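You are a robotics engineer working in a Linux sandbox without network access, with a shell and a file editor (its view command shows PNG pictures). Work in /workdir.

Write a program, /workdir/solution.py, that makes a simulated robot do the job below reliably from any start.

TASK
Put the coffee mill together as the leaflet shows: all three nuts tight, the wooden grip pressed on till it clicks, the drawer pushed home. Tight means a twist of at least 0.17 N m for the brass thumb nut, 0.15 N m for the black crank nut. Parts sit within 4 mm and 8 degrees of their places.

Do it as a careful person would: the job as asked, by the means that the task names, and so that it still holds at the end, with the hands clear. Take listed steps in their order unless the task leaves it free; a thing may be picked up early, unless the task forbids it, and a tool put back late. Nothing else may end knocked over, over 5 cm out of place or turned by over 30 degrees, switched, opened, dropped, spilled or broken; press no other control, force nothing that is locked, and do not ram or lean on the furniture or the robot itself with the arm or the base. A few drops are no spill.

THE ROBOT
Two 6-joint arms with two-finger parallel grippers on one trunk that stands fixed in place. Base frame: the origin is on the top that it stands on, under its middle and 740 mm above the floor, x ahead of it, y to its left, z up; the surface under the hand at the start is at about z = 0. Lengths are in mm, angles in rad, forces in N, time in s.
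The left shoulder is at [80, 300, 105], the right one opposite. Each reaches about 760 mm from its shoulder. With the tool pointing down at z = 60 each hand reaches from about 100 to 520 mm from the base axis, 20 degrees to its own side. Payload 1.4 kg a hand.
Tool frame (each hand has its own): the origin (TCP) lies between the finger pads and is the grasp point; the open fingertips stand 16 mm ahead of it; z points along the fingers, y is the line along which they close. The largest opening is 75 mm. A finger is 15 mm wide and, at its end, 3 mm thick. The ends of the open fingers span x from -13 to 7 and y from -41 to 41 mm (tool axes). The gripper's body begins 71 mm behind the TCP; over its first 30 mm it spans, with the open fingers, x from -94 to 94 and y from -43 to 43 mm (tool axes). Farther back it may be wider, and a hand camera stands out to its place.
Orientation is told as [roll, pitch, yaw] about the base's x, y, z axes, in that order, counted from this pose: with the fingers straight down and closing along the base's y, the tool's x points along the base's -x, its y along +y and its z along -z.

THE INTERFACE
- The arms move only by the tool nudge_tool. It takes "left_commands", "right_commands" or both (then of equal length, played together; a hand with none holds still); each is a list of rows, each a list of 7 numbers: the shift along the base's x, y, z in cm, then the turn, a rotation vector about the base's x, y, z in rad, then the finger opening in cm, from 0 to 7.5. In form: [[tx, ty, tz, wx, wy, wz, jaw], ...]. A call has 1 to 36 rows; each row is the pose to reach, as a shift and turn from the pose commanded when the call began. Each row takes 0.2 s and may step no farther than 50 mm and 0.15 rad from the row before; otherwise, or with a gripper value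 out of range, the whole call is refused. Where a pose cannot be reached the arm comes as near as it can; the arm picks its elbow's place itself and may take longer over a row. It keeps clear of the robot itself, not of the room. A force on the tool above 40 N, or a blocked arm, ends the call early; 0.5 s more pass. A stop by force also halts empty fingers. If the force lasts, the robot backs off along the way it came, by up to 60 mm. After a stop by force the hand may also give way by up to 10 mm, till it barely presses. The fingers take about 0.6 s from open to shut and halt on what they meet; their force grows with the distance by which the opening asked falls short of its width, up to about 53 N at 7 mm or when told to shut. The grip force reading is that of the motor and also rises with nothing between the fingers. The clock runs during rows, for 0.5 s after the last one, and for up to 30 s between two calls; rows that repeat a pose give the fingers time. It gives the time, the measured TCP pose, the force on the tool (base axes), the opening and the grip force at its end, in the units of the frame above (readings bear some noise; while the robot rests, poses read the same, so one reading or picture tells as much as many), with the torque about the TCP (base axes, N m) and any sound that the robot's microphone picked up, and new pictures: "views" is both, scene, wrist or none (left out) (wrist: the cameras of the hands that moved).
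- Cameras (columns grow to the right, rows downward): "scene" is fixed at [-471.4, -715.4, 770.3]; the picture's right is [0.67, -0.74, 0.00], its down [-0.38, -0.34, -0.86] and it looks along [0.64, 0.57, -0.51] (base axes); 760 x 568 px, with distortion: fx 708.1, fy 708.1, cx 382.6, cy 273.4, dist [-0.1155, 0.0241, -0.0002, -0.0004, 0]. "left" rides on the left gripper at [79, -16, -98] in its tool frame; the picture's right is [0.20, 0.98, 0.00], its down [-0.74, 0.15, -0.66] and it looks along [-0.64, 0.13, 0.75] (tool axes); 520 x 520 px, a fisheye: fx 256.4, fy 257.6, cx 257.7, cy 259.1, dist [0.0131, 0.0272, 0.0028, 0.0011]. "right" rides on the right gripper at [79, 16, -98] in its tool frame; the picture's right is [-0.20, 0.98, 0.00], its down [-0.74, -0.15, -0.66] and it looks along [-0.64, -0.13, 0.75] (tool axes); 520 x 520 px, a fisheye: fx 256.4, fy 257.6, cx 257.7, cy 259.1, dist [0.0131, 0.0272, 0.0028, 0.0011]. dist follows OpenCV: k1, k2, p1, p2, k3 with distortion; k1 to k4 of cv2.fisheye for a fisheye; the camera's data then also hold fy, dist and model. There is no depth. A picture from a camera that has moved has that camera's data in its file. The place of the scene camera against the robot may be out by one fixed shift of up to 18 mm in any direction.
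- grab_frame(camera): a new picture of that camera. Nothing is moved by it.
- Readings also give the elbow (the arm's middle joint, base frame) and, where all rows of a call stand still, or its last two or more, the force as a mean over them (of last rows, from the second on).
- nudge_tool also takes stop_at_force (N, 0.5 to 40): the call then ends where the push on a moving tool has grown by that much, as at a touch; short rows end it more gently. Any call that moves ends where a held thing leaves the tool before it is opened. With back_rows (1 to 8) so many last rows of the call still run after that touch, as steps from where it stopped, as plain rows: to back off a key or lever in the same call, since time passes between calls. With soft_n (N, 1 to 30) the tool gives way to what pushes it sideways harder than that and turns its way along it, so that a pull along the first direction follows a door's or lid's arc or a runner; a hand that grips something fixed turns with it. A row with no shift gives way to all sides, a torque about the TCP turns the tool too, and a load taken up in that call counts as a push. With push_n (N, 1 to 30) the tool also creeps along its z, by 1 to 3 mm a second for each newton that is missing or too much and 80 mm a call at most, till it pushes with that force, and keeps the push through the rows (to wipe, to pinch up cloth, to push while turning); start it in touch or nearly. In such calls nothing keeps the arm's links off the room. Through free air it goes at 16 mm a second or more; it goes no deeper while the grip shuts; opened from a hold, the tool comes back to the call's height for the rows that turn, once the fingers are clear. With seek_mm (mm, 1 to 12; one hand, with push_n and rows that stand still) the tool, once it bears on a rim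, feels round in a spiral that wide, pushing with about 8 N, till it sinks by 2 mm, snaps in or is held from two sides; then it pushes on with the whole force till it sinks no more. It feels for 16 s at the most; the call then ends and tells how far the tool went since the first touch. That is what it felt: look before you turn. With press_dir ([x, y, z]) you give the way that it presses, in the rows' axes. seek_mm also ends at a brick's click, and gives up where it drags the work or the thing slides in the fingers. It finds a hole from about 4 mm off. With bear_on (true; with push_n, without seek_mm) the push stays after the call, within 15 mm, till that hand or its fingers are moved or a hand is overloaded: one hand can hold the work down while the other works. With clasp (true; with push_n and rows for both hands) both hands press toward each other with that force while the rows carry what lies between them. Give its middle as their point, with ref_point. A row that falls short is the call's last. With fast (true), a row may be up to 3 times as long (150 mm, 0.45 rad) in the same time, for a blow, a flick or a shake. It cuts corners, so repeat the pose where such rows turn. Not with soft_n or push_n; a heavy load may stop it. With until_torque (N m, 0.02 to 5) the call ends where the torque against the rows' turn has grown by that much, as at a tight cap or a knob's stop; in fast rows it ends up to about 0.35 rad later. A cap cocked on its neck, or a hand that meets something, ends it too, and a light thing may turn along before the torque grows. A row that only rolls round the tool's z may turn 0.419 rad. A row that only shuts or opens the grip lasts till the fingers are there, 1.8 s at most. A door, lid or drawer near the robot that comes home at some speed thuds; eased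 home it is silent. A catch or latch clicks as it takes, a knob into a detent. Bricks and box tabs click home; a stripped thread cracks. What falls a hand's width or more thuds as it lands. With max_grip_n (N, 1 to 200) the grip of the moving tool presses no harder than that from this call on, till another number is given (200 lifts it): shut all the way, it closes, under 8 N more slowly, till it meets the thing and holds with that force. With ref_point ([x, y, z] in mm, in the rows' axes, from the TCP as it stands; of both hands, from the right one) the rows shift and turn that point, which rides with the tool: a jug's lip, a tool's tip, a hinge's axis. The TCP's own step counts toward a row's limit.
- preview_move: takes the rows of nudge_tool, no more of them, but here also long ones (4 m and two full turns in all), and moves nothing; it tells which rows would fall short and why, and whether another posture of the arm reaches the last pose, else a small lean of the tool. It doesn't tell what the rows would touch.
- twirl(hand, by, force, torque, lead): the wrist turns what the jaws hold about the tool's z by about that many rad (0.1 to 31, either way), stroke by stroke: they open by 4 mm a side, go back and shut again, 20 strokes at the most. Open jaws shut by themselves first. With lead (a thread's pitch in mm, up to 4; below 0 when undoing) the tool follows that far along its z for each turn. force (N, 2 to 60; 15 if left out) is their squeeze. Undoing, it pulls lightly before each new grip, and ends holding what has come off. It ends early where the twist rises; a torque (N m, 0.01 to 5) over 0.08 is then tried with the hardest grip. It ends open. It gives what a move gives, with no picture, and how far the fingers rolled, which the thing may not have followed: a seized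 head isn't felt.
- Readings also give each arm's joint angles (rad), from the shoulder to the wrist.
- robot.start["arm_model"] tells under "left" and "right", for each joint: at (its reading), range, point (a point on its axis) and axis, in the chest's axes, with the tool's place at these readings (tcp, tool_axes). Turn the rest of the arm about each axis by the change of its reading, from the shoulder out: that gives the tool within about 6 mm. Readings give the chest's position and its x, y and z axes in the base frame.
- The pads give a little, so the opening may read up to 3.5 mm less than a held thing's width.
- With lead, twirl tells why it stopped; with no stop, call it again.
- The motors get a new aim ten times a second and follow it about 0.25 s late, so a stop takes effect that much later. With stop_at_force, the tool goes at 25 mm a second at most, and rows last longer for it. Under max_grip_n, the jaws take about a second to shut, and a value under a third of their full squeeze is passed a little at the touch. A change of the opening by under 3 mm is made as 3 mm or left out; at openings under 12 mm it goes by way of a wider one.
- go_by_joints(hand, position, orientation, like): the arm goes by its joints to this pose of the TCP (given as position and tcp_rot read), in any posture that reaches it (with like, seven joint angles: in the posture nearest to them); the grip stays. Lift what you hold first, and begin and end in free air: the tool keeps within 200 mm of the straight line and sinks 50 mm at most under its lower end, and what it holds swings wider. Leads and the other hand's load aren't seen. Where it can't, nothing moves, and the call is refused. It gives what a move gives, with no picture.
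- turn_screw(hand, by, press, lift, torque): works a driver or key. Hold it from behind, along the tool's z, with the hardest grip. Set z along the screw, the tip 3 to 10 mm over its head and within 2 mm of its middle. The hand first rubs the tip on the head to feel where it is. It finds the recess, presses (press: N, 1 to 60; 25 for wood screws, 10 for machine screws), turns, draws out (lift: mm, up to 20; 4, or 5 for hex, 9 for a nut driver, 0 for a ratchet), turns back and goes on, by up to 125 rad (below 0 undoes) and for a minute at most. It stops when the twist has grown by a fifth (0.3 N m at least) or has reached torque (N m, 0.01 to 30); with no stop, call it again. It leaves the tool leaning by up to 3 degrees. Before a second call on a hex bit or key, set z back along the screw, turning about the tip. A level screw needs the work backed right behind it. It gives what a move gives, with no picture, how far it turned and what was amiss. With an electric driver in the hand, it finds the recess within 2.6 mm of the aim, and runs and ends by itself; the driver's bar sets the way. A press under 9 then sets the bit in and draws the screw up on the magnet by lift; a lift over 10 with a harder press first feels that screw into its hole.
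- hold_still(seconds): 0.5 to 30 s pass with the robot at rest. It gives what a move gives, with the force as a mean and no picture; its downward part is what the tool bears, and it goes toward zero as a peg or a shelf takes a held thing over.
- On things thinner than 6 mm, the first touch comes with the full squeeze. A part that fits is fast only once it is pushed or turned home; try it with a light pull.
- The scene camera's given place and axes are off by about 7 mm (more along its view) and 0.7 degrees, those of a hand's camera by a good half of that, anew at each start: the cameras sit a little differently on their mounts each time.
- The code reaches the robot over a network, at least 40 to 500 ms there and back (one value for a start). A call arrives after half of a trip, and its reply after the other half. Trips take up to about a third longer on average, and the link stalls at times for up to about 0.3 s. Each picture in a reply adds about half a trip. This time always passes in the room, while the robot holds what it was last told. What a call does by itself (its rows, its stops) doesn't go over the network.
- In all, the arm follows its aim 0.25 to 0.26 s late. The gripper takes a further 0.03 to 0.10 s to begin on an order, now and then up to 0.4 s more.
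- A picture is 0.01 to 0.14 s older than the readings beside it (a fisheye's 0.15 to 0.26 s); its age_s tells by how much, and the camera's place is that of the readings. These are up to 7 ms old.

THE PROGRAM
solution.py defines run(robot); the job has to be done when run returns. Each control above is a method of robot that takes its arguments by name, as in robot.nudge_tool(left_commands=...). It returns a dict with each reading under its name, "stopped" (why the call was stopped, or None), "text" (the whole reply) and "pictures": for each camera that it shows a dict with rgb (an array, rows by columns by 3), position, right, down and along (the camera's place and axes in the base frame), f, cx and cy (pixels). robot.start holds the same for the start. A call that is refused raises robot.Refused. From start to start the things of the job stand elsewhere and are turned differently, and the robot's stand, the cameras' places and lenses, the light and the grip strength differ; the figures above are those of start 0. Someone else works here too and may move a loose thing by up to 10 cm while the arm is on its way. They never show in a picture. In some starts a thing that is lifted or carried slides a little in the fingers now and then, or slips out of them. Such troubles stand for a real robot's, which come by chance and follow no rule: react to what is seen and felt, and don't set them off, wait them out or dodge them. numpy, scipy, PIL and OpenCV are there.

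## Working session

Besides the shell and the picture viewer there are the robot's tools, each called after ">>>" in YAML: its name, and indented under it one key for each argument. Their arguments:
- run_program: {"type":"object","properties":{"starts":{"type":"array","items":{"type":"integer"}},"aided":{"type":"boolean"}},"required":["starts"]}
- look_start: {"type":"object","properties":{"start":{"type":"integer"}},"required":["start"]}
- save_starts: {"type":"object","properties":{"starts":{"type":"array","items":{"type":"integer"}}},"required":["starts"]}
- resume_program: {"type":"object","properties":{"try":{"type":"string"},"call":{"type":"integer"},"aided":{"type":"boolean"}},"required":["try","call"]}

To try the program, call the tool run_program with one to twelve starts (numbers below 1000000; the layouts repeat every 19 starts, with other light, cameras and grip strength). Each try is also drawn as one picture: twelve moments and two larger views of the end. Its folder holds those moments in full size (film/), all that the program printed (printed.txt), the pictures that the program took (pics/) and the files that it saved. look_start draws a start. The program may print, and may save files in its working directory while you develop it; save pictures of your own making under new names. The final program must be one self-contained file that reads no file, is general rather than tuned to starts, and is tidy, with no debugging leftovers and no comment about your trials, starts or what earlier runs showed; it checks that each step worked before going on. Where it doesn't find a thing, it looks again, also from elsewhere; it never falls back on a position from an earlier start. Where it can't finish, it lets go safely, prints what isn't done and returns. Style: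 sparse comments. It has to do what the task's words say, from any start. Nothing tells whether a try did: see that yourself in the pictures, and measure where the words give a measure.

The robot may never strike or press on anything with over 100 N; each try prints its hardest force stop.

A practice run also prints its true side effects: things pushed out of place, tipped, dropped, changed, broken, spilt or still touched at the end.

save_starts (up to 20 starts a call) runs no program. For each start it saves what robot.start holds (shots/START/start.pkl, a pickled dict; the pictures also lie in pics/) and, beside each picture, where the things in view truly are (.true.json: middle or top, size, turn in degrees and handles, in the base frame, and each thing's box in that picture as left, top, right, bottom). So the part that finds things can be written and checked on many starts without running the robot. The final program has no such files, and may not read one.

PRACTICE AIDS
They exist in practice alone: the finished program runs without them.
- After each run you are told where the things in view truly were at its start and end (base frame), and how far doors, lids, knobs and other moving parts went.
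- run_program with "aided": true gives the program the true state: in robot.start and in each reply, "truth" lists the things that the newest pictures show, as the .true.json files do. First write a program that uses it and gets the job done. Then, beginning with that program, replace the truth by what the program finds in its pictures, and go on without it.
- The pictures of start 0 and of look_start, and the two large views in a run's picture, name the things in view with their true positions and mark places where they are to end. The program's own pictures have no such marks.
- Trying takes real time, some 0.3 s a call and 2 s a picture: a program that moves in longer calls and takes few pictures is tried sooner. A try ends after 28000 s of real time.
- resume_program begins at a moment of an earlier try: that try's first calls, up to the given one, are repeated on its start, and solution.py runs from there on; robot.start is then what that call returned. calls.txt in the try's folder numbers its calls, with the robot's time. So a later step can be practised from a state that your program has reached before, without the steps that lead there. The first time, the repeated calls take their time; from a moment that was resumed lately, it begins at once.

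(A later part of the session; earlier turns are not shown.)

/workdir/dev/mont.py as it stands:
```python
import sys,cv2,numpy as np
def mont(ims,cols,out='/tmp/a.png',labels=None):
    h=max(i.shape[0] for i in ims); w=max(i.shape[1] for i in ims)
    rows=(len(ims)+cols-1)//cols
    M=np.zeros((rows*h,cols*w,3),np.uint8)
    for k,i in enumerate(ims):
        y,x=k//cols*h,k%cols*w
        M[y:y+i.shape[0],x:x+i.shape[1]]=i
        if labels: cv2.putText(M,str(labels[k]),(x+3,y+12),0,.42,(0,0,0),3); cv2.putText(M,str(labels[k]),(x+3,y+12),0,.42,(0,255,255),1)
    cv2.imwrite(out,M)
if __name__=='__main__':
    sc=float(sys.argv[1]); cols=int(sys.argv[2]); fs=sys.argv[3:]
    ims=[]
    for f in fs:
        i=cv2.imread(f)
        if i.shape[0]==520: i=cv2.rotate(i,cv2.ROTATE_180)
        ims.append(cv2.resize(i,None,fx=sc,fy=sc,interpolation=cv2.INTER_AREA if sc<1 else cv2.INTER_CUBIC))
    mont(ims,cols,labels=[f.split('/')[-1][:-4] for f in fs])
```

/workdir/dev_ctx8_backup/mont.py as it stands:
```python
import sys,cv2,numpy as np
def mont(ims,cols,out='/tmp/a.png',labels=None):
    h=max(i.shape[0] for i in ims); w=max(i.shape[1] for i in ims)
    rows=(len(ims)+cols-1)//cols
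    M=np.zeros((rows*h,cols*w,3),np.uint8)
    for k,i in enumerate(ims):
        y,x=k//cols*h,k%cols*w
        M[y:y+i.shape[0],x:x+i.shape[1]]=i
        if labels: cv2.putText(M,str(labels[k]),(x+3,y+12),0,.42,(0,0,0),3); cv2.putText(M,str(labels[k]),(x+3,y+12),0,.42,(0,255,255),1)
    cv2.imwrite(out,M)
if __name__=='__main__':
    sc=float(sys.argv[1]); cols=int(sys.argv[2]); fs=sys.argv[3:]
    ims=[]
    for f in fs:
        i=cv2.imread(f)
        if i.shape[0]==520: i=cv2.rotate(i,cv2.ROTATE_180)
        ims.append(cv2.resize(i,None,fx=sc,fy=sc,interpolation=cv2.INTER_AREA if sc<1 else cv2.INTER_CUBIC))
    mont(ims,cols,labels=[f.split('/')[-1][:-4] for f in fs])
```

View /tmp/a.png

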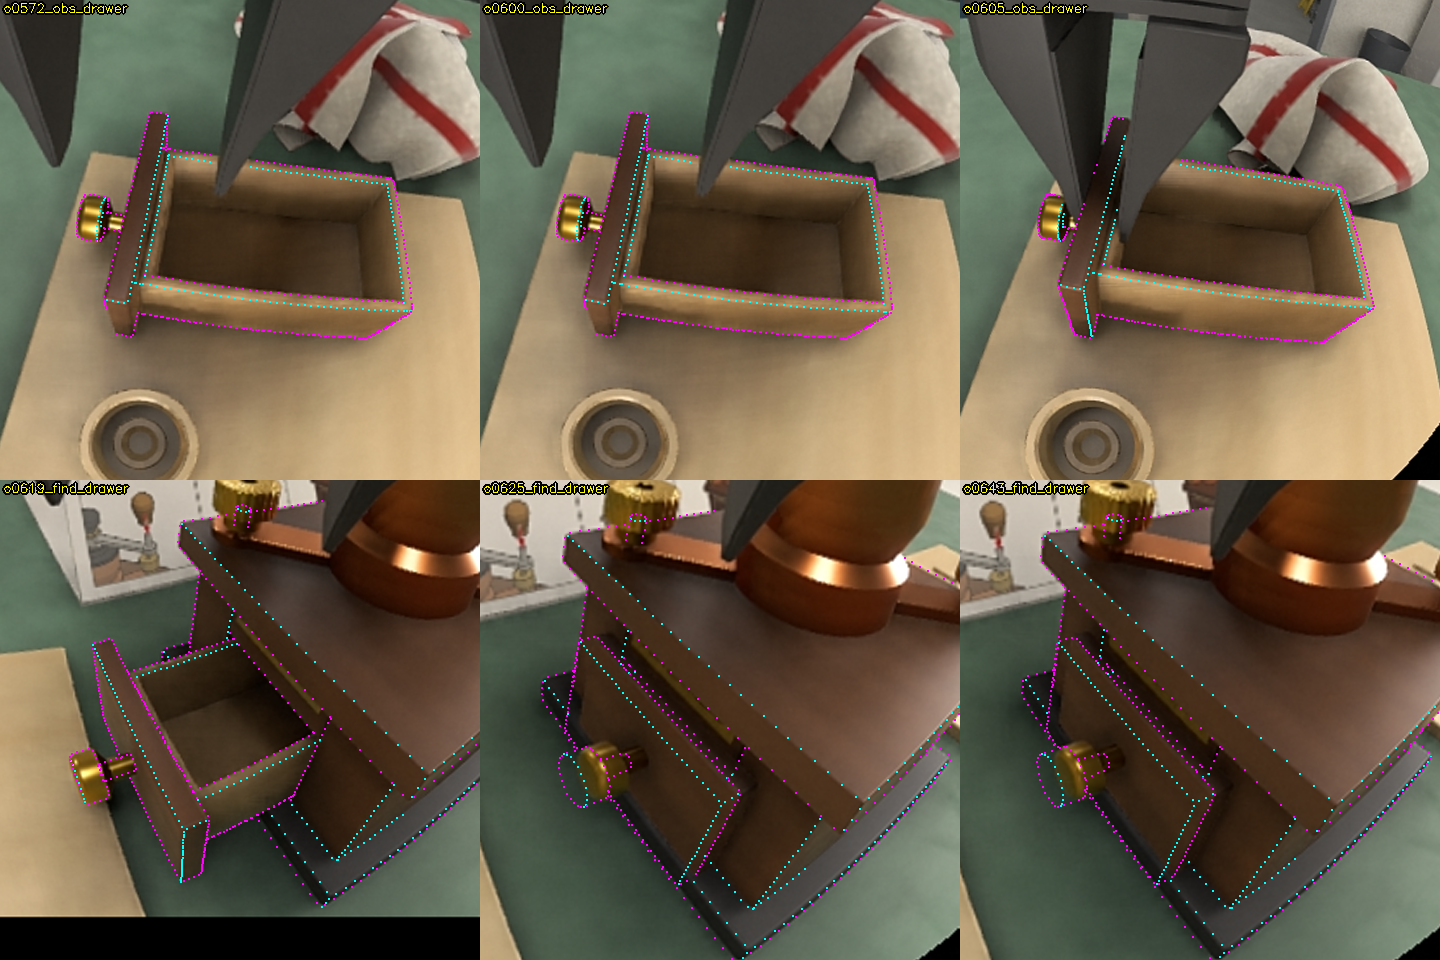

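```bash
cd /workdir/dev; cat view.py; grep -n "LOOKS = " -A12 find.py
```

```text
ROWS = 372
GAIN = 64


class View:
    """The part of a hand camera's picture that its gripper leaves free, with the camera's pose and the colour gradients."""

    def __init__(self, pic, C):
        self.lens, self.C = Lens(pic), C
        #D self.rgb = np.array(pic['rgb'])[..., :3]
        smooth = cv2.GaussianBlur(np.float32(pic['rgb'])[:ROWS, :, :3], (0, 0), 0.8)
        self.gx, self.gy = (np.rint(cv2.Sobel(smooth, -1, k, 1 - k, scale=GAIN / 8)).astype(np.int16) for k in (1, 0))
        self.level = np.int16(GAIN * (cv2.GaussianBlur(smooth.mean(2), (0, 0), 1.5) + 25))
        w = smooth.shape[1]
        y, x = np.mgrid[:ROWS, :w]
        self.valid = (x > 2) & (y > 2) & (x < w - 3) & (y < ROWS - 3) & (np.hypot(x - w / 2, y - w / 2) < 0.555 * w)
        self.depth = np.int16(self.valid * 10000)
        r, g, b = np.log(smooth + 4).transpose(2, 0, 1)
        self.colour = np.float16(np.dstack([r - g, b - g, g]))
        self.clipped = smooth[..., :2] > 228
        grip = np.log(np.mean(pic['rgb'][400:480, 200:320], (0, 1)) + 1)
        self.grey = grip[0] - grip[1]
        self.screens, self.materials = [], None

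    def on_plane(self, uv, z):
        rays = self.lens.rays(uv) @ self.C[:3, :3].T
        return self.C[:3, 3] + rays * (z - self.C[2, 3]) / np.minimum(rays[..., 2:], -1e-3)

    def balance(self, table):
        """Sets the colours against that of the table top, which it measures if enough of it is in view."""
        uv = np.argwhere(self.valid[::5, ::5])[:, ::-1] * 5
        x, y, _ = self.on_plane(uv, 0).T
        colour = np.float32(self.colour[uv[:, 1], uv[:, 0]][(np.abs(x - 290) < 290) & (np.abs(y) < 600)])
        green = colour[(colour[:, 0] < self.grey - 0.12) & (colour[:, 2] > 3.9)]
        if len(green) > 250:
            table = np.median(green[green[:, 2] > np.percentile(green[:, 2], 30)], 0)
        red, blue, light = (self.colour - np.float32(table)).transpose(2, 0, 1)
        # An overexposed pixel is given the hue of pale wood or white that its blue suggests.
        blue = np.where(self.clipped[..., 1], np.minimum(blue, 0.12), blue)
        red = np.where(self.clipped[..., 0], np.maximum(red, np.minimum(0.28 - blue / 2, 0.42)), red)
        self.colour = np.float16(np.dstack([red, blue, light]))
        return table

    def mask_hand(self, mount, gap):
        """Notes for each pixel how far the camera sees before its own hand is in the way."""
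        top, bottom = 180, 366
        y, x = np.mgrid[top:bottom:2, :self.depth.shape[1]:2]
        rays = self.lens.rays(np.stack([x, y], -1) + 0.5) @ mount[:3, :3].T
        near = np.full(x.shape, 1e4, np.float32)
        for sign in (1, -1):
            eye, ray = mount[:3, 3] * [1, sign, 1] - [0, gap / 2, 0], rays * [1, sign, 1]
            for part in FINGER.solids:
                slope = ray @ part.planes[:, :3].T + 1e-9
                t = (0.6 - part.planes[:, 3] - part.planes[:, :3] @ eye) / slope
                enter, leave = np.where(slope < 0, t, 0).max(-1), np.where(slope > 0, t, 1e4).min(-1)
                near = np.where(enter < leave, np.minimum(near, enter + 3), near)
        near = cv2.erode(np.kron(near, np.ones((2, 2))).astype(np.float32), np.ones((3, 3), np.uint8))
        self.depth[top:bottom] = np.minimum(self.depth[top:bottom], near[:, :self.depth.shape[1]] + 0.5)
        self.depth[bottom:] = 0
        self.valid = self.depth > 1e3

    def sees(self, uv, far=1e3):
        h, w = self.depth.shape
        row, col = np.clip(uv[..., 1] + 0.5, 0, h - 1).astype(int), np.clip(uv[..., 0] + 0.5, 0, w - 1).astype(int)
        return self.depth[row, col] > far

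    def pixels(self, P):
        return self.lens.project(apply(inv(self.C), P))

    def outline(self, shape, T, others=(), px=3.0):
        """Visible edge samples of a shape whose pose in the camera's frame is T."""
        eye = inv(T)[:3, 3]
        step = px * np.linalg.norm(eye - shape.middle) / self.lens.f[0]
        P, D, kind, index = shape.edges(eye, step)
        Q = apply(T, P)
        uv = self.lens.project(Q)
        along = self.lens.project(Q + 0.1 * D @ T[:3, :3].T) - uv
        size = np.linalg.norm(along, axis=1)
        far = np.linalg.norm(Q, axis=1)
        keep = self.sees(uv, far) & (Q[:, 2] > 5) & (size * far > 0.03 * self.lens.f[0])
        for other, U in [*others, *self.screens]:
            if other is not shape and keep.any():
                Ui = inv(U)
                keep[keep] = ~other.hides(apply(Ui, Q[keep]), Ui[:3, 3])
        along = along[keep] / size[keep, None]
        return Outline(P[keep], uv[keep], np.c_[-along[:, 1], along[:, 0]], kind[keep], far[keep], index[keep], step)

    def across(self, uv, normal):
        """Gradient across the edge, and how far it stands out as an edge of that direction (0 to 1)."""
        gx, gy = sample(self.gx, uv), sample(self.gy, uv)
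        nx, ny = normal[..., :1], normal[..., 1:]
        g2, t2 = ((gx * nx + gy * ny) ** 2).sum(-1), ((gy * nx - gx * ny) ** 2).sum(-1)
        contrast = g2 / (0.055 * sample(self.level, uv)) ** 2
        return np.sqrt(g2) / GAIN, contrast / (1 + contrast) * (g2 / (g2 + t2 + 1e-6)) ** 3

    def peaks(self, line, reach):
        s = np.arange(-reach - 1.0, reach + 2)
        uv = line.uv[:, None] + line.normal[:, None] * s[:, None]
        g, quality = self.across(uv, line.normal[:, None])
        a, b, c = g[:, :-2], g[:, 1:-1], g[:, 2:]
        top = (b > a) & (b >= c) & self.sees(uv[:, 1:-1], line.far[:, None])
        place = s[1:-1] + np.where(top, 0.5 * (a - c) / np.minimum(a - 2 * b + c, -1e-6), 0)
        return place, top * quality[:, 1:-1] * np.sqrt(b / (g.max(1, keepdims=True) + 1e-6))


Outline = namedtuple('Outline', 'points uv normal kind far index step')
Fit = namedtuple('Fit', 'x cov score seen')


def sample(image, uv):
    flat = np.ascontiguousarray(uv, np.float32).reshape(-1, 2)
    if not len(flat):
        return np.zeros(uv.shape[:-1] + image.shape[2:], np.float32)
    grid = np.resize(flat, (-(-len(flat) // 256), 256, 2))
    out = cv2.remap(image, grid, None, cv2.INTER_LINEAR, borderMode=cv2.BORDER_REPLICATE)
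    return np.float32(out.reshape((-1,) + image.shape[2:])[:len(flat)].reshape(uv.shape[:-1] + image.shape[2:]))


def moved(T, x, about=None):
    """T shifted by x[:3] and turned by x[3:] about a point (outer axes)."""
    R, c = rot(x[3:6]), T[:3, 3] if about is None else about
    return pose(R @ T[:3, :3], R @ (T[:3, 3] - c) + c + x[:3])


def match(place, quality, shift, width):
    gap = place - shift[:, None]
    w = quality * np.exp(-0.5 * (gap / width) ** 2)
    total = w.sum(1)
    return (w * place).sum(1) / (total + 1e-9), total / (total + 0.2), total


def fit(items, poses, prior, x=None, reaches=(7, 4, 2, 2)):
    """Edge fit of the (view, shape) items; poses(x) gives their poses in the cameras' frames."""
    prior = np.asarray(prior, float)
    info = np.diag(prior ** -2.0) if prior.ndim == 1 else np.linalg.inv(prior)
    n = len(info)
    x = np.zeros(n) if x is None else np.array(x, float)
    H, score, seen = info, np.zeros(len(items)), np.zeros(len(items), int)
    for reach in reaches:
        Ts, nudged = poses(x), [poses(x + 1e-4 * e) for e in np.eye(n)]
        J, found, owner, weight = [], [], [], []
        for k, (view, shape) in enumerate(items):
            others = [(s, T) for (v, s), T in zip(items, Ts) if v is view]
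            line = view.outline(shape, Ts[k], others)
            dT = np.array([U[k][:3] for U in nudged])
            uv = view.lens.project(line.points @ dT[:, :, :3].transpose(0, 2, 1) + dT[:, None, :, 3])
            J.append(((uv - line.uv) * line.normal).sum(-1).T / 1e-4)
            found.append(view.peaks(line, reach))
            owner.append(np.full(len(line.uv), k))
            weight.append(np.where(line.kind == 2, 1.0, 0.4))
        J, owner, weight = np.vstack(J), np.concatenate(owner), np.concatenate(weight)
        place, quality = (np.vstack(a) for a in zip(*found))
        dx = np.zeros(n)
        for width in np.geomspace(max(reach / 1.6, 1.0), max(reach / 4, 0.7), 8):
            target, w, _ = match(place, quality, J @ dx, width)
            w = w * weight / (2.5 * width ** 2)
            H = info + J.T @ (J * w[:, None])
            dx = np.linalg.solve(H, J.T @ (w * target) - info @ x)
        x = x + dx
        support = np.minimum(match(place, quality, J @ dx, 0.8)[2], 1)
        seen = np.bincount(owner, minlength=len(items))
        score = np.bincount(owner, support * weight, len(items)) / (np.bincount(owner, weight, len(items)) + 1e-6)
    return Fit(x, np.linalg.inv(H), score, seen)
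15:LOOKS = dict(
16-    body=(['walnut'], [0], 90), leaflet=(['white'], [0], 360), dish=(['black', 'white'], [0], 0),
17-    hopper=(['copper'], [0], 180), drawer=(['beech', 'maple', 'walnut'], [0], 360), cover=(['black'], [0, 180], 0),
18-    spindle=(['steel', 'black', 'white'], [0, 97], 0), ring=(['steel', 'black', 'white'], [0, 180, 22], 0), crank=(['steel', 'white'], [0], 360),
19-    nut=(['brass'], [0, 180, 90, 54], 0), washer=(['brass'], [0], 0), cap=(['black'], [0, 180, 96, 60], 0),
20-    bush=(['white'], [0, 180, 90, 63], 0), grip=(['maple'], [0, 78, 54], 0))
21-
22-Found = namedtuple('Found', 'pose merit edge colour')
23-
24-
25-def material_map(view, names):
26-    if view.materials is None:
27-        c = np.float32(view.colour).transpose(2, 0, 1)
```

```bash
cd /workdir/dev; grep -n "=====" ../runs/044_start150/log.txt | tr '\n' ' '; ./lg 044_start150 190 $(grep "===== 9" ../runs/044_start150/log.txt | sed 's/^\[\([0-9]*\)\].*/\1/') | head -64
```

```text
1:[0] ===== 0 finding the parts 21:[22] ===== 1 ring burr 45:[37] ===== 2 spindle 77:[57] ===== 3 hopper 114:[86] ===== 4 first thumb nut 169:[197] ===== 5 second thumb nut 251:[319] ===== 6 bush 286:[345] ===== 7 cover 309:[361] ===== 8 crank 339:[384] ===== 9 washer 376:[410] ===== 10 crank nut 459:[609] ===== 11 wooden grip 597:[699] ===== 12 pointing the crank 610:[713] ===== 13 drawer [384] check crank 0.42 [-0.55 -0.91 -0.85] 4.04 [([190 54 162] [143 180] -158 4)]
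[384] ===== 9 washer
[384] ---- checkpoint step9
[386] locate washer [(0.58 3 0) (0.58 3 0)]
[386] plan washer right 4.01 29.86 30 [-4.46 0. 11.53]
[392] gripped washer 19.40 21.50 [2.35 1.76 1.04][ 0.4 -0.7 -0.4]
[392] in hand [-1.03 -0.03 1.9 ][ 0. 1.5 -0.6] -5.70
[394] at mill 0.63
[395] peck 10 [0. 0.] [-0.79 0.91 6.97] None
[396] sink 6.97 4.52 None
[397] sink 4.52 3.74 None
[398] at [1.05 7.34 6.41] 2.17 [2.10 2 3.90] [([235 70 174] [168 179] 38 19)]
[398] HELD UP
[399] push on 10 [-0.52 -2.5 ] [0.8 2.75 7.26] None
[400] at [-0.3 4.25 6.99] 1.75 [2.40 3.90 5.20] [([233 67 174] [169 180] 39 19)]
[400] HELD UP
[401] peck 10 [-0.37 -2.5 ] [-0.95 -0.29 8.82] None
[402] sink 8.82 7.86 None
[403] at [0.21 1.8 7.58] 1.15 [2.70 2.90 3.40] [([234 64 175] [169 181] 38 20)]
[403] HELD UP
[404] push on 10 [-0.37 -2.5 ] [0.75 0.66 6.53] None
[405] at [ 0.75 -0.03 5.94] 0.73 [-1.20 -1.20 2.30] [([234 64 175] [169 181] 38 20)]
[408] check washer 0.20 [-1.31 -0.41 -0.56] 0.93 [([256 28 86] [84 87] 4 0)]
[410] check washer 0.31 [-1.36 -1.07 -1.5 ] 1.92 [([256 28 86] [84 87] 4 0)]
[410] ===== 10 crank nut
[410] ---- checkpoint step10
[412] locate cap [(0.74 3.90 0) (0.72 3.70 0) (0.55 2.50 58) (0.36 1.60 97)]
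[412] plan cap right 5.85 29.16 30 [-2.17 0. 18.66]
[417] gripped cap 26.10 28 [ 0.67 -0.09 -0.88][-0.1 -0.3 -0.3]
[417] in hand [ 0.22 0.14 -1.07][-0.3 -0.6 0.5] -0.21
[419] at mill 0.68
[420] watch left [-22.39 209.5 55.59] [ 0.1 0.91 -0.4 ]
[420] cross [0.5 0.5] [ 0.03 -0. -0.17][-0. -0.4 0. ] -0.15
[421] at [-1.1 -0.89 12.84] 0.69 [-1.20 -2.40 -2.60] [([229 71 190] [178 203] -82 1)]
[422] peck 7.80 [0. 0.] [-0.57 -0.79 5.71] None
[423] sink 5.71 5.41 None
[425] cross [0.4 0.52] [-0.25 -0.05 0.33][-0. -0.5 0. ] 0.42
[425] at [ 0.09 -0.33 5.58] 0.55 [1.30 2.30 4.20] [([230 71 183] [171 195] -82 0)]
[427] first stroke 1.40 None [-1.57 2.84 5.92] [-0.60 -3.60 0.90]
[430] check cap 0.56 [-0.51 1.04 0.06] 1.34 [([229 72 183] [171 195] -162 1)]
[432] guesses crank [-0.33 -0.63 -0.63][-40.8 -51.4 -52.8]
[434] guesses crank [1.9 0.42 0.37][-2.6 -3.1 -7.1]
[434] turn crank 138.71
[435] at mill 0.63
[440] turn crank 24.45
[442] at mill 0.61
[447] turn crank 1.32
[449] at mill 0.54
[452] fork 17.10
[454] at mill 0.57
[455] tighten cap left 2.09 30 4.75
[458] turn 0 False None 2.06 [-1.32 -0.33 3.7 ] [-4.20 0.90 -0.10] 0.04 26.70
[592] turn 27 False stop20: the torque grew by the amount 1.96 [-1.96 0.65 -1.02] [2.10 -0.10 2.40] -0.02 26.70
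[594] true [([230 69 174] [162 186] -31 1) ([223 28 164] [149 179] -100 1)]
[597] turn 28 True stop19: the torque grew by the amount 0.44 [ 1.52 0.86 -1.61] [0.80 0.90 2.20] 0.03 26.10
[599] true [([231 69 174] [162 186] -54 1) ([220 28 164] [149 179] -105 1)]
[602] turn 29 True stop5: the torque grew by the amount 0.08 [ 2.18 2.37 -0.37] [0 0.30 0.10] 0.09 26.10
[604] check cap 0.64 [ 0.13 -1.16 -3.84] 0.39 [([230 69 174] [162 186] -58 1)]
[606] check cap 0.55 [-1.04 0.5 -2.03] 5.26 [([230 69 174] [162 186] -58 1)]
[609] ===== 11 wooden grip
[609] ---- checkpoint step11
[611] guesses crank [3.34 3.32 2.11][-50.6 -51. -51. ]
[613] locate grip [(0.71 3 78) (0.71 3 77) (0.33 0.80 52) (0.27 0.50 78)]
[613] shift grip 78.05 -> right [ 240. -144.43 8. ] -110 8.61 33.43 31.95 78.05
```

```bash
cd /workdir/runs/044_start150; ls o038[6-9]*png o039*png o040*png o0410*png | tr '\n' ' '; python ../../dev/mont.py 0.8 4 o0387_obs_washer.png o0392_obs_washer.png o0394_obs_washer.png o0398_obs_washer.png o0403_obs_washer.png o0405_obs_washer.png o0408_obs_washer.png o0410_obs_washer.png; sed -n '387,393p' trace.txt | cut -c1-220; cd ../../dev; OBS=1 ./lg 044_start150 230 386 394
```

```text
o0386_locate_washer.png o0386_obs_crank.png o0387_obs_washer.png o0392_obs_washer.png o0394_obs_washer.png o0398_obs_washer.png o0400_obs_washer.png o0403_obs_washer.png o0405_obs_washer.png o0408_obs_washer.png o0410_obs_washer.png 387 nudge_tool right (7, [-5.28, 1.71, -3.75, 0.05, -0.28, -0.45, 5.75]) {'views': 'wrist'} [256.4, -236.1, 67.9] [0.7, -0.2, 1.9] [-0.01, 0.08, 0.05] 58.0 None {}
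388 nudge_tool right (3, [1.28, -0.16, -2.12, 0.0, 0.01, 0.01, 3.55]) {'views': 'none', 'stop_at_force': 22} [269.5, -238.8, 46.9] [-0.8, 0.8, 0.8] [-0.03, 0.04, -0.06] 36.0 None {}
389 nudge_tool right (5, [0.9, -0.18, -1.58, 0.0, -0.0, -0.0, 3.55]) {'views': 'none', 'stop_at_force': 14} [277.4, -240.9, 31.1] [-1.6, 0.2, 5.4] [0.04, 0.07, 0.0] 35.7 None {}
390 nudge_tool right (1, [0.29, 0.07, 0.22, 0.0, -0.01, -0.02, 3.55]) {'views': 'none', 'stop_at_force': 22} [277.7, -239.9, 31.2] [-5.0, -1.3, 4.9] [0.06, 0.11, 0.11] 35.7 None {}
391 nudge_tool right (1, [0.12, 0.13, 0.19, 0.01, -0.01, -0.0, 3.55]) {'views': 'none', 'stop_at_force': 22} [281.6, -238.8, 33.5] [0.3, 0.6, -1.5] [-0.05, 0.08, 0.02] 36.0 None {}
392 nudge_tool right (2, [0.0, 0.0, 0.0, 0.0, 0.0, 0.0, 0.0]) {'views': 'wrist', 'max_grip_n': 60} [281.7, -238.3, 33.7] [-0.9, -0.8, 0.1] [-0.03, 0.02, 0.02] 19.4 None {}
393 nudge_tool right (6, [-0.14, -0.13, 4.54, -0.01, 0.0, 0.01, 0.0]) {'views': 'none', 'stop_at_force': 22} [285.6, -238.3, 80.6] [-0.3, 0.5, -2.8] [0.0, -0.11, -0.04] 19.4 None {}
[386] obs [2.11 0.08 0.97][-0. -0.4 -0.2] mill [0.94 1.23 0. ] (crank [0. 0. 0.][0. 0. 0.]) boa:95
[386] locate washer [(0.58 3 0) (0.58 3 0)]
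[386] plan washer right 4.01 29.86 30 [-4.46 0. 11.53]
[387] obs [-2.75 -0.17 1.4 ][-0.2 -0.2 0.1] mill [0. 0. 0.] (crank [0. 0. 0.][0. 0. 0.]) (washer [-1.87 -0.16 -0.05][ 0.1 -0.2 0. ]) was:44 boa:82
[392] gripped washer 19.40 21.50 [2.35 1.76 1.04][ 0.4 -0.7 -0.4]
[392] obs [-1.66 0.68 0.98][-0.1 -0.5 -0.1] mill [0. 0. 0.] (crank [0. 0. 0.][0. 0. 0.]) (washer [ 4.23 -3.2 0.13][ 0.4 0.7 -0.1]) was:28 boa:92
[392] in hand [-1.03 -0.03 1.9 ][ 0. 1.5 -0.6] -5.70
[394] slipped 0.22 0.22 [0.25] [1.02 0.08 0.36][-0.2 1.9 0.2]
[394] obs [-0.75 0.45 -5.42][-0.8 -0.2 0. ] mill [ 1.68 -1.02 -0. ] washer [0.85 0.05 0.38][-0.2 0.4 0.1] 1.54 (crank [-1.33 -0.64 -0.37][ 0.7 -3.5 0.9]) spi:15 hop:56 nut:64 nut:56 cov:51 cra:58 bod:62 was:24
[394] at mill 0.63
```

View /tmp/a.png

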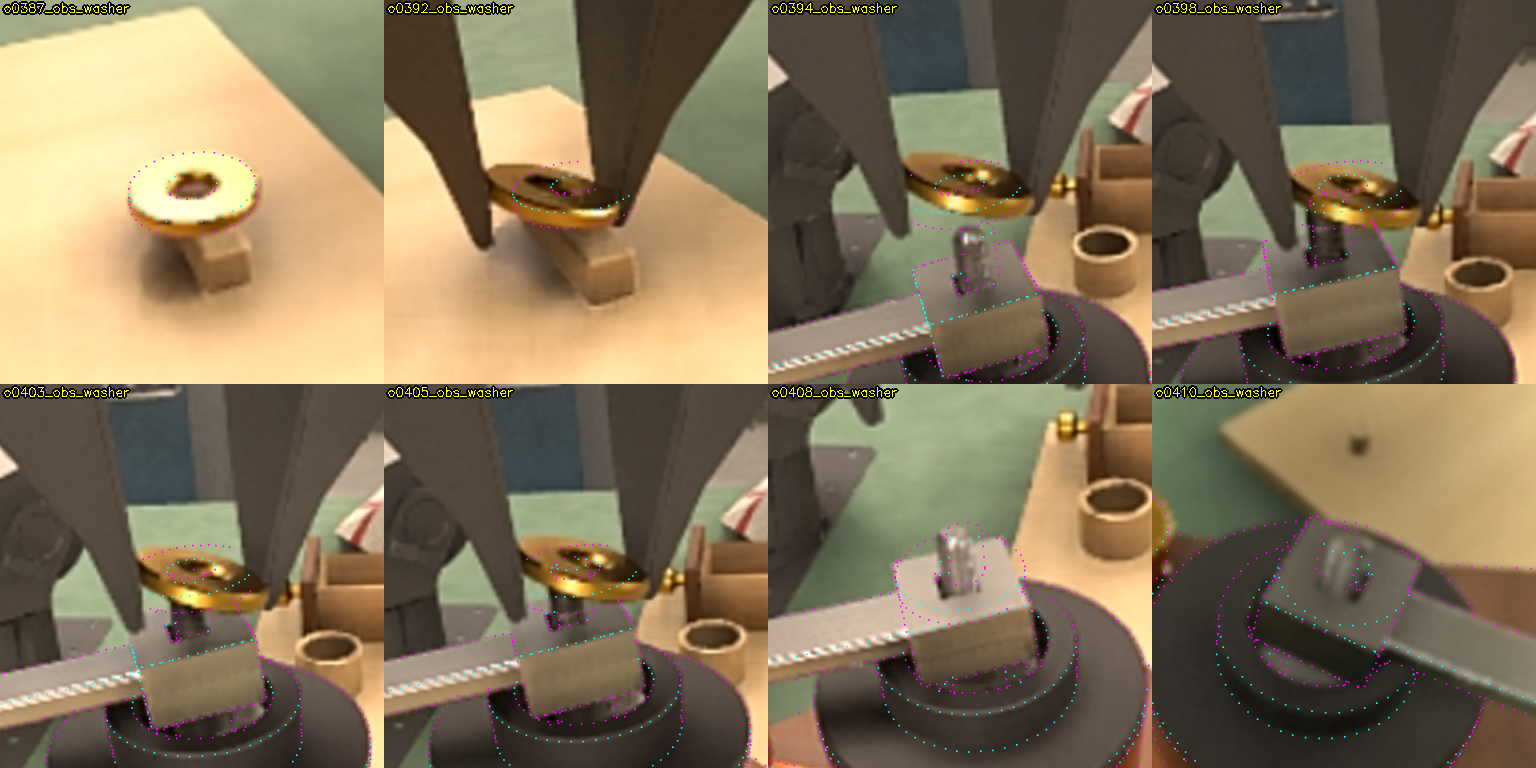

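```bash
cd /workdir/dev; grep -h "gripped washer" ../runs/04[0-4]*/log.txt | awk '{printf "%s ", $4}'; echo; for s in 146 151; do a=$(grep "===== 9" ../runs/044_start$s/log.txt | sed 's/^\[\([0-9]*\)\].*/\1/'); b=$(grep "===== 10" ../runs/044_start$s/log.txt | sed 's/^\[\([0-9]*\)\].*/\1/'); ./lg 044_start$s 150 $a $b | grep -v "HELD UP\|sink\|checkpoint" > /tmp/l.txt; head -16 /tmp/l.txt; echo ...; tail -16 /tmp/l.txt; done
```

```text
20.20 20.30 19.90 20.40 20.20 19.80 19.90 20.40 20.70 20.30 20.70 19.90 20.70 20.30 19.40 20.00 20.70 
[377] check crank 0.41 [-0.33 -0.67 -0.72] 5.64 [([276 117 162] [143 180] -170 4)]
[377] ===== 9 washer
[379] locate washer [(0.56 2.80 0) (0.56 2.80 0)]
[379] plan washer right 4.30 39.67 40 [-5.59 0. 11.07]
[384] gripped washer 19.90 21.50 [-0. -0.78 -0.97][ 0.3 0.1 -0.5]
[384] in hand [-0.49 0.06 -1.09][-0.4 -0. -0.4] -0.01
[386] at mill 0.65
[387] peck 10 [0. 0.] [-0.32 0.82 6.89] None
[389] at [-1.89 4.03 5.89] 0.84 [4 2.90 6] [([319 126 170] [169 172] -5 1)]
[390] peck 10 [ 0.94 -2.02] [ 1.91 -0.5 9.88] None
[391] at [1.09 0.43 9.83] 0.47 [3 3.40 4.20] [([322 123 174] [173 176] -6 0)]
[392] peck 10 [ 0.94 -2.02] [ 2. -0.27 10.08] None
[393] at [ 2.36 -0.63 9.85] 0.38 [3.30 3.80 4.80] [([323 122 175] [173 176] -6 0)]
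[394] peck 10 [ 0.37 -1.7 ] [1.15 0.47 9.49] None
[396] at [3.08 1.29 9.87] 1.28 [3.80 1.80 7.70] [([324 124 174] [173 176] -6 1)]
[397] peck 10 [-2. -1.87] [-1.57 0.87 9.86] None
...
[431] put down washer [3.35 1.2 1.12][ 0.2 -0.7 -0.1] 0.69
[438] locate washer [(0.57 2.90 0) (0.56 2.80 0)]
[438] plan washer left 5.97 30 30 [-4.46 0. 11.53]
[443] gripped washer 20.70 21.50 [ 1.14 -0.09 -1.17][-0.3 -0.1 -0.1]
[443] in hand [-1.31 -0.07 -0.69][ 0.3 -0.8 -0.1] 0.75
[445] at mill 0.62
[446] peck 10 [0. 0.] [-0.28 0.75 6.29] None
[449] at [ 4.83 -0.12 5.83] 2.86 [0.80 0.10 7.70] [([322 124 171] [169 174] -56 5)]
[450] peck 10 [-2.42 0.06] [-0.08 -1.77 9.04] None
[452] at [ 1.45 -2. 9.19] 2.13 [-1.30 0.30 9.40] [([318 122 174] [172 177] -57 5)]
[453] peck 10 [-2.5 1.06] [0.22 0.05 9.33] None
[455] at [ 1.46 -0.23 8.75] 2.29 [0.60 0.50 2.80] [([318 124 172] [169 174] -56 5)]
[456] peck 10 [-1.9 1.06] [0.42 0.44 6.72] None
[458] at [ 0.21 -0.55 -1. ] 0.73 [1.40 -1.30 2.30] [([317 123 164] [162 167] -56 3)]
[461] check washer 0.48 [-0.27 0.5 -1.4 ] 0.26 [([317 124 164] [161 167] -56 5)]
[461] ===== 10 crank nut
[442] check crank 0.55 [-0.24 -0.02 -0.23] 4.03 [([273 94 162] [144 180] -99 4)]
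[442] ===== 9 washer
[444] locate washer [(0.58 2.90 0) (0.57 2.80 0)]
[444] plan washer right 3.69 29.66 30 [-4.46 0. 11.53]
[448] gripped washer 20 21.50 [-0.24 -0.38 -1.1 ][ 0.1 0.2 -0.1]
[448] in hand [ 0.01 -0.04 -1.47][ 0.2 0.4 -0.2] 0.16
[450] restart 0.16 [0.56 0.3 0.14 0.11 0.1 0.15 0.58]
[450] at mill 0.58
[451] at [-0.35 -1.35 12.58] 0.54 [0.90 3.70 2.60] [([279 134 176] [174 177] -27 1)]
[452] peck 10 [0. 0.] [-0.19 0.72 7.82] None
[454] at [-0.49 1.61 6.25] 0.75 [1.90 5 7.10] [([279 138 171] [169 172] -26 1)]
[455] push on 10 [0. 0.] [-1.36 2.22 5.87] None
[456] at [-0.49 1.8 6.25] 0.95 [-1.70 -2.70 2.70] [([279 138 171] [169 173] -26 1)]
[457] peck 10 [0. 0.] [ 0.94 -0.31 7.59] None
[459] at [0.68 1.82 6.38] 0.94 [1.90 3.40 8.40] [([280 138 171] [169 173] -27 1)]
[460] push on 10 [0. 0.] [0.81 1.2 5.63] None
...
[489] at [0.99 1.14 6.19] 0.77 [1.60 3.70 6] [([281 137 171] [169 173] -27 1)]
[490] peck 10 [ 0.32 -2.93] [ 1.02 -0.36 9.48] None
[493] at [0.94 1.69 6.21] 1.25 [1.30 2 7.10] [([281 137 171] [169 173] -27 2)]
[494] push on 10 [-1.15 -2.5 ] [ 0.88 -0.73 6.06] None
[495] at [ 0.67 -0.72 6.34] 0.84 [-2.40 -4.60 -1.40] [([280 135 171] [169 173] -27 1)]
[495] TROUBLE the washer does not go down
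[500] put down washer [-1.76 -0.65 0.32][-0.3 0.3 -0.3] 0.61
[507] locate washer [(0.54 2.60 0) (0.54 2.60 1)]
[507] plan washer left 11.67 29.83 30 [ 4.2 0. 11.68]
[514] gripped washer 20.70 21.50 [-0.02 0.42 1.61][-0.3 -0.6 -0.1]
[514] in hand [ 3.28 0.08 -0.29][-0.2 -0.5 -0.7] 0.17
[517] at mill 0.63
[518] peck 10 [0. 0.] [-1.08 -0.56 8. ] None
[521] at [ 0.76 -2.59 3.53] 2.20 [0 0.40 3.20] [([280 134 168] [166 171] -174 4)]
[524] check washer 0.63 [ 0.89 -1.96 0.49] 0.70 [([280 135 164] [161 166] -174 5)]
[524] ===== 10 crank nut
```

```bash
cd /workdir/dev; cat find.py
```

```text
# Colour against the table's as (light, red, blue): the mean, then the lower triangle of its spread.
MATERIALS = dict(
    table=(-0.06, 0.00, 0.00, 0.25, 0.000, 0.030, 0.003, 0.010, 0.020),
    board=(0.27, 0.325, -0.08, 0.19, -0.014, 0.020, 0.024, -0.014, 0.025),
    beech=(-0.27, 0.44, -0.22, 0.30, -0.037, 0.036, 0.058, -0.058, 0.056),
    maple=(0.09, 0.41, -0.23, 0.20, -0.014, 0.020, 0.035, -0.020, 0.028),
    walnut=(-0.50, 0.53, -0.11, 0.27, -0.021, 0.040, 0.062, -0.047, 0.041),
    copper=(-0.85, 0.82, -0.58, 0.46, -0.153, 0.093, 0.141, -0.059, 0.139),
    brass=(-0.13, 0.43, -0.74, 0.36, -0.075, 0.041, 0.230, -0.115, 0.114),
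    black=(-0.80, 0.22, 0.15, 0.28, -0.005, 0.028, 0.012, -0.017, 0.032),
    steel=(-0.30, 0.26, 0.04, 0.33, -0.028, 0.045, 0.061, -0.070, 0.039),
    white=(0.36, 0.22, 0.12, 0.29, -0.011, 0.024, 0.020, -0.015, 0.024))

# Materials, the tilts at which it can rest, and its symmetry about z (degrees).
LOOKS = dict(
    body=(['walnut'], [0], 90), leaflet=(['white'], [0], 360), dish=(['black', 'white'], [0], 0),
    hopper=(['copper'], [0], 180), drawer=(['beech', 'maple', 'walnut'], [0], 360), cover=(['black'], [0, 180], 0),
    spindle=(['steel', 'black', 'white'], [0, 97], 0), ring=(['steel', 'black', 'white'], [0, 180, 22], 0), crank=(['steel', 'white'], [0], 360),
    nut=(['brass'], [0, 180, 90, 54], 0), washer=(['brass'], [0], 0), cap=(['black'], [0, 180, 96, 60], 0),
    bush=(['white'], [0, 180, 90, 63], 0), grip=(['maple'], [0, 78, 54], 0))

Found = namedtuple('Found', 'pose merit edge colour')


def material_map(view, names):
    if view.materials is None:
        c = np.float32(view.colour).transpose(2, 0, 1)
        odds = []
        for light, red, blue, a, b, d, e, f, g in MATERIALS.values():
            u = (c[2] - light) / a
            v = (c[0] - red - b * u) / d
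            w = (c[1] - blue - e * u - f * v) / g
            odds.append(np.float32(1 / (a * d * g)) / (1 + (u * u + v * v + w * w) / 5) ** 4)
        view.materials = dict(zip(MATERIALS, np.uint8(odds * (250 / (sum(odds) + 0.5)) + 0.5)))
    return sum(view.materials[name] for name in names)


def share(views, names, P):
    """How much of these materials the views see at the points; what the mill hides is left out."""
    total, weight = np.zeros((2, *P.shape[:-1]))
    for view in views:
        L = apply(inv(view.C), P)
        uv, far = view.lens.project(L), np.linalg.norm(L, axis=-1)
        w = view.sees(uv, far) * (200 / far) ** 3
        total += w * sample(material_map(view, names), uv) / 250
        weight += w if 'walnut' in names else w * (1 - 0.8 * sample(material_map(view, ['walnut']), uv) / 250)
    return total / (weight + 0.02)


@lru_cache(None)
def probes(name):
    """Points within the thing, and points just beside it."""
    shape = SHAPES[name]
    gap = 3 + shape.radius / 20
    P = np.random.default_rng(1).uniform(shape.low - 2 * gap, np.minimum(shape.high, [300, 300, 110]) + 2 * gap, (60000, 3))
    off = np.min([Obstacles([item]).distances(P)[0] for item in BULK[name]], 0)
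    within = shape.inside(P) & (P[:, 2] < 110)
    return P[within][:90], P[(off > gap) & (off < 2 * gap)][:130]


def rests(name):
    """The ways it can lie on a level top, its middle above the origin."""
    shape, (_, tilts, period) = SHAPES[name], LOOKS[name]
    for tilt in tilts:
        span = period if tilt in (0, 180) else 360
        for yaw in np.arange(0, max(span, 1), np.clip(420 / shape.radius, 4, 24)):
            R = rz(np.radians(yaw)) @ ry(np.radians(tilt))
            yield (tilt, yaw // 90), pose(R, [*-(R @ shape.middle)[:2], -(shape.corners @ R[2]).min()])


def best_views(views, point, count):
    near = [(np.linalg.norm(point - v.C[:3, 3]), k) for k, v in enumerate(views)]
    return [views[k] for far, k in sorted(near) if views[k].sees(views[k].pixels(point), far - 10)
            and not any(shape.hides(apply(inv(views[k].C @ U), [point]), inv(U)[:3, 3])[0] for shape, U in views[k].screens)][:count]


def refine(name, T, views, prior, reaches=(5, 3, 2)):
    shape = SHAPES[name]
    about, inward = apply(T, shape.middle), [inv(view.C) for view in views]
    f = fit([(view, shape) for view in views], lambda x: [Ci @ moved(T, x, about) for Ci in inward], prior, reaches=reaches)
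    T = moved(T, f.x, about)
    within, beside = (apply(T, P) for P in probes(name))
    colour = share(views, LOOKS[name][0], within).mean() - 0.5 * share(views, LOOKS[name][0], beside).mean()
    edge = (f.score * f.seen).sum() / (f.seen.sum() + 10)
    odd = np.sum((f.x / prior)[2:5] ** 2)
    return Found(T, (edge - 0.2) * np.sqrt(f.seen.sum()) * np.sqrt(max(colour, 0.01)) * np.exp(-odd / 60), edge, colour)


def columns(low, high, step):
    return np.stack(np.meshgrid(np.arange(low[0], high[0], step), np.arange(low[1], high[1], step), [0.0], indexing='ij'), -1)[:, :, 0]


def hot_spots(name, views, world, low, high, count):
    """Places where the thing's colour fills its footprint but not the surroundings."""
    radius, (within, beside) = SHAPES[name].radius, probes(name)
    cell = max(radius / 14, 4)
    grid = columns(low, high, cell)
    grid[..., 2] = world.support(grid) + within[:, 2].mean()
    colour, heat = share(views, LOOKS[name][0], grid).astype(np.float32), 0
    bins = (np.arange(-int(radius / cell) - 4, int(radius / cell) + 6) - 0.5) * cell
    for _, T in rests(name):
        inner, outer = (np.histogram2d(*apply(T, P)[:, :2].T, bins)[0] for P in (within, beside))
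        outer *= inner == 0
        kernel = cv2.GaussianBlur(inner / inner.sum() - outer / outer.sum(), (3, 3), 0.5)
        heat = np.maximum(heat, cv2.filter2D(colour, -1, kernel, borderType=cv2.BORDER_REPLICATE))
    taken = world.taken(name)
    heat *= np.array([taken.distances(row).min(0) for row in grid]) > within[:, :2].std(0).min()
    heat *= (grid[..., 2] < TOP) | ('walnut' not in LOOKS[name][0])
    spots, least = [], 0.2 * heat.max()
    while len(spots) < count and heat.max() > least:
        spots.append(grid.reshape(-1, 3)[heat.argmax()])
        heat[np.linalg.norm((grid - spots[-1])[..., :2], axis=2) < 0.8 * radius] = 0
    return spots


def guesses_at(name, views, world, centre):
    """Resting poses near a spot, rated by colour: the best of each tilt and heading."""
    shape, (within, beside) = SHAPES[name], probes(name)
    cell = float(np.clip(shape.radius / 14, 2.5, 10))
    play = int(shape.radius * 0.3 / cell + 3)
    half, rise = play + int((1.1 * shape.radius + 7) / cell + 1), max(cell, 4)
    floor = columns(centre - half * cell, centre + (half + 0.5) * cell, cell)
    base = TOP * (world.support(centre) == TOP)
    heights = np.arange(0, min(shape.high[2], 110) + 30, rise)
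    volume = share(views, LOOKS[name][0], floor[:, :, None] + (base + heights[:, None]) * UP)
    at = np.argwhere(np.ones((2 * play + 1,) * 2)) + half - play
    ground, best = world.support(floor[at[:, 0], at[:, 1]]), {}
    for group, T in rests(name):
        score = 0
        for P, sign in ((apply(T, within), 1), (apply(T, beside), -0.8)):
            P = P[P[:, 2] > 0]
            i = np.clip(at[:, None] + np.rint(P[:, :2] / cell).astype(int), 0, 2 * half)
            k = np.clip(np.rint((ground[:, None] - base + P[:, 2]) / rise).astype(int), 0, len(heights) - 1)
            score = score + sign * volume[i[..., 0], i[..., 1], k].mean(1)
        k = score.argmax()
        if score[k] > best.get(group, (-1,))[0]:
            best[group] = score[k], shifted(T, floor[tuple(at[k])] + ground[k] * UP)
    return sorted(best.values(), key=lambda guess: -guess[0] - 0.25 * (abs(guess[1][2, 2]) > 0.99))


def search(name, views, world, low, high, hints=(), spots=10):
    """The poses between two corners on the table at which the thing may lie, best first."""
    shape, found = SHAPES[name], []

    def tried(T, near):
        if not near:
            return 0
        close = np.linalg.norm(near[0].C[:3, 3] - T[:3, 3]) < 14 * shape.radius
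        reaches = (13, 9, 6, 4, 2) if close and shape.radius > 20 else (9, 6, 4, 2) if close else (6, 4, 2)
        f = refine(name, T, near[:5], world.leeway(name, T), reaches)
        if np.mean(world.taken(name).distances(apply(f.pose, probes(name)[0])).min(0) < -1) > 0.15:
            return 0
        found.append(f)
        return f.edge

    for T in hints:
        tried(T, best_views(views, apply(T, shape.middle), 5))
    for centre in hot_spots(name, views, world, low, high, spots):
        near = best_views(views, centre, 8)
        guesses = guesses_at(name, near, world, centre) if near else []
        best = 0
        for k, (score, T) in enumerate(guesses[:16]):
            if score > 0.1 and (k < 4 or best > 0.25):
                best = max(best, tried(T, near))
        if best > 0.5:
            break
    best = max(found, key=lambda f: f.merit, default=None)
    if best and best.edge < 0.55 and world.leeway(name, best.pose)[3] > 0.1:
        centre = apply(best.pose, shape.middle)
        for way in np.arange(6) * np.pi / 3:
            tried(moved(best.pose, np.r_[UP, 0.12 * rz(way)[:, 0]], centre), best_views(views, centre, 5))
    return sorted(found, key=lambda f: -f.merit)


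def find_leaflet(views, world):
    """It stands beyond the boards, where the table's colour gives way to its white."""
    mid, cell = (world.boards[0][:3, 3] + world.boards[1][:3, 3]) / 2, 6.0
    grid = columns(mid + [60, -420, 0], mid + [420, 420, 0], cell)
    votes = (0.5 - share(views, ['table', 'board'], grid)).astype(np.float32)
    around, best = columns([-40 * cell] * 2, [40.5 * cell] * 2, cell), []
    for yaw in np.arange(-2.3, -0.8, 0.04):
        x, y, _ = np.moveaxis(around @ rz(yaw), -1, 0)
        under, about = (np.abs(x) < 210) & (np.abs(y - 20) < 20), (np.abs(x) < 240) & (np.abs(y) < 40)
        score = cv2.filter2D(votes, -1, (2.0 * under - about).astype(np.float32) / about.sum(), borderType=cv2.BORDER_CONSTANT)
        best.append((score.max(), *grid.reshape(-1, 3)[score.argmax(), :2], yaw))
    score, *place = max(best)
    T = flat(*place) @ pose(p=(0, 96.5, 0))
    return refine('leaflet', T, best_views(views, apply(T, (0, -96, 20)), 10), vec(8, 8, 0.5, 0.003, 0.003, 0.04), (8, 5, 3))


def face_studs(T, views):
    """Of the mill's two ways to stand square, the one whose studs the views show."""
    def rating(U):
        f = fit([(view, SHAPES['body']) for view in views], lambda x: [inv(view.C) @ moved(U, x) for view in views],
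                [1, 1, 0.5, 0.003, 0.003, 0.01], reaches=(3, 2))
        return (f.score - 0.3) @ f.seen

    return max((T, T @ pose(rz(np.pi / 2))), key=rating)


def facing(T, eye):
    return unit(apply(inv(T), eye) - [0, -57, 22])[1] * -1


def shows_opening(T, view):
    """Whether the mill's side at -y has the drawer's opening; None if the view cannot tell."""
    middle, sides = ([(x, -57.2, z) for x in xs for z in (15, 19, 23)] for xs in ((-14, -7, 0, 7, 14), (-48, -40, 40, 48)))
    uv = [view.pixels(apply(T, P)) for P in (middle, sides)]
    if facing(T, view.C[:3, 3]) < 0.3 or not all(view.sees(a).all() for a in uv):
        return None
    inner, outer = (np.median(sample(np.float32(view.colour[..., 0]), a)) for a in uv)
    #D note('opening', inner, outer)
    return None if outer < 0.3 or 0.06 < outer - inner < 0.13 else bool(outer - inner > 0.1)
```

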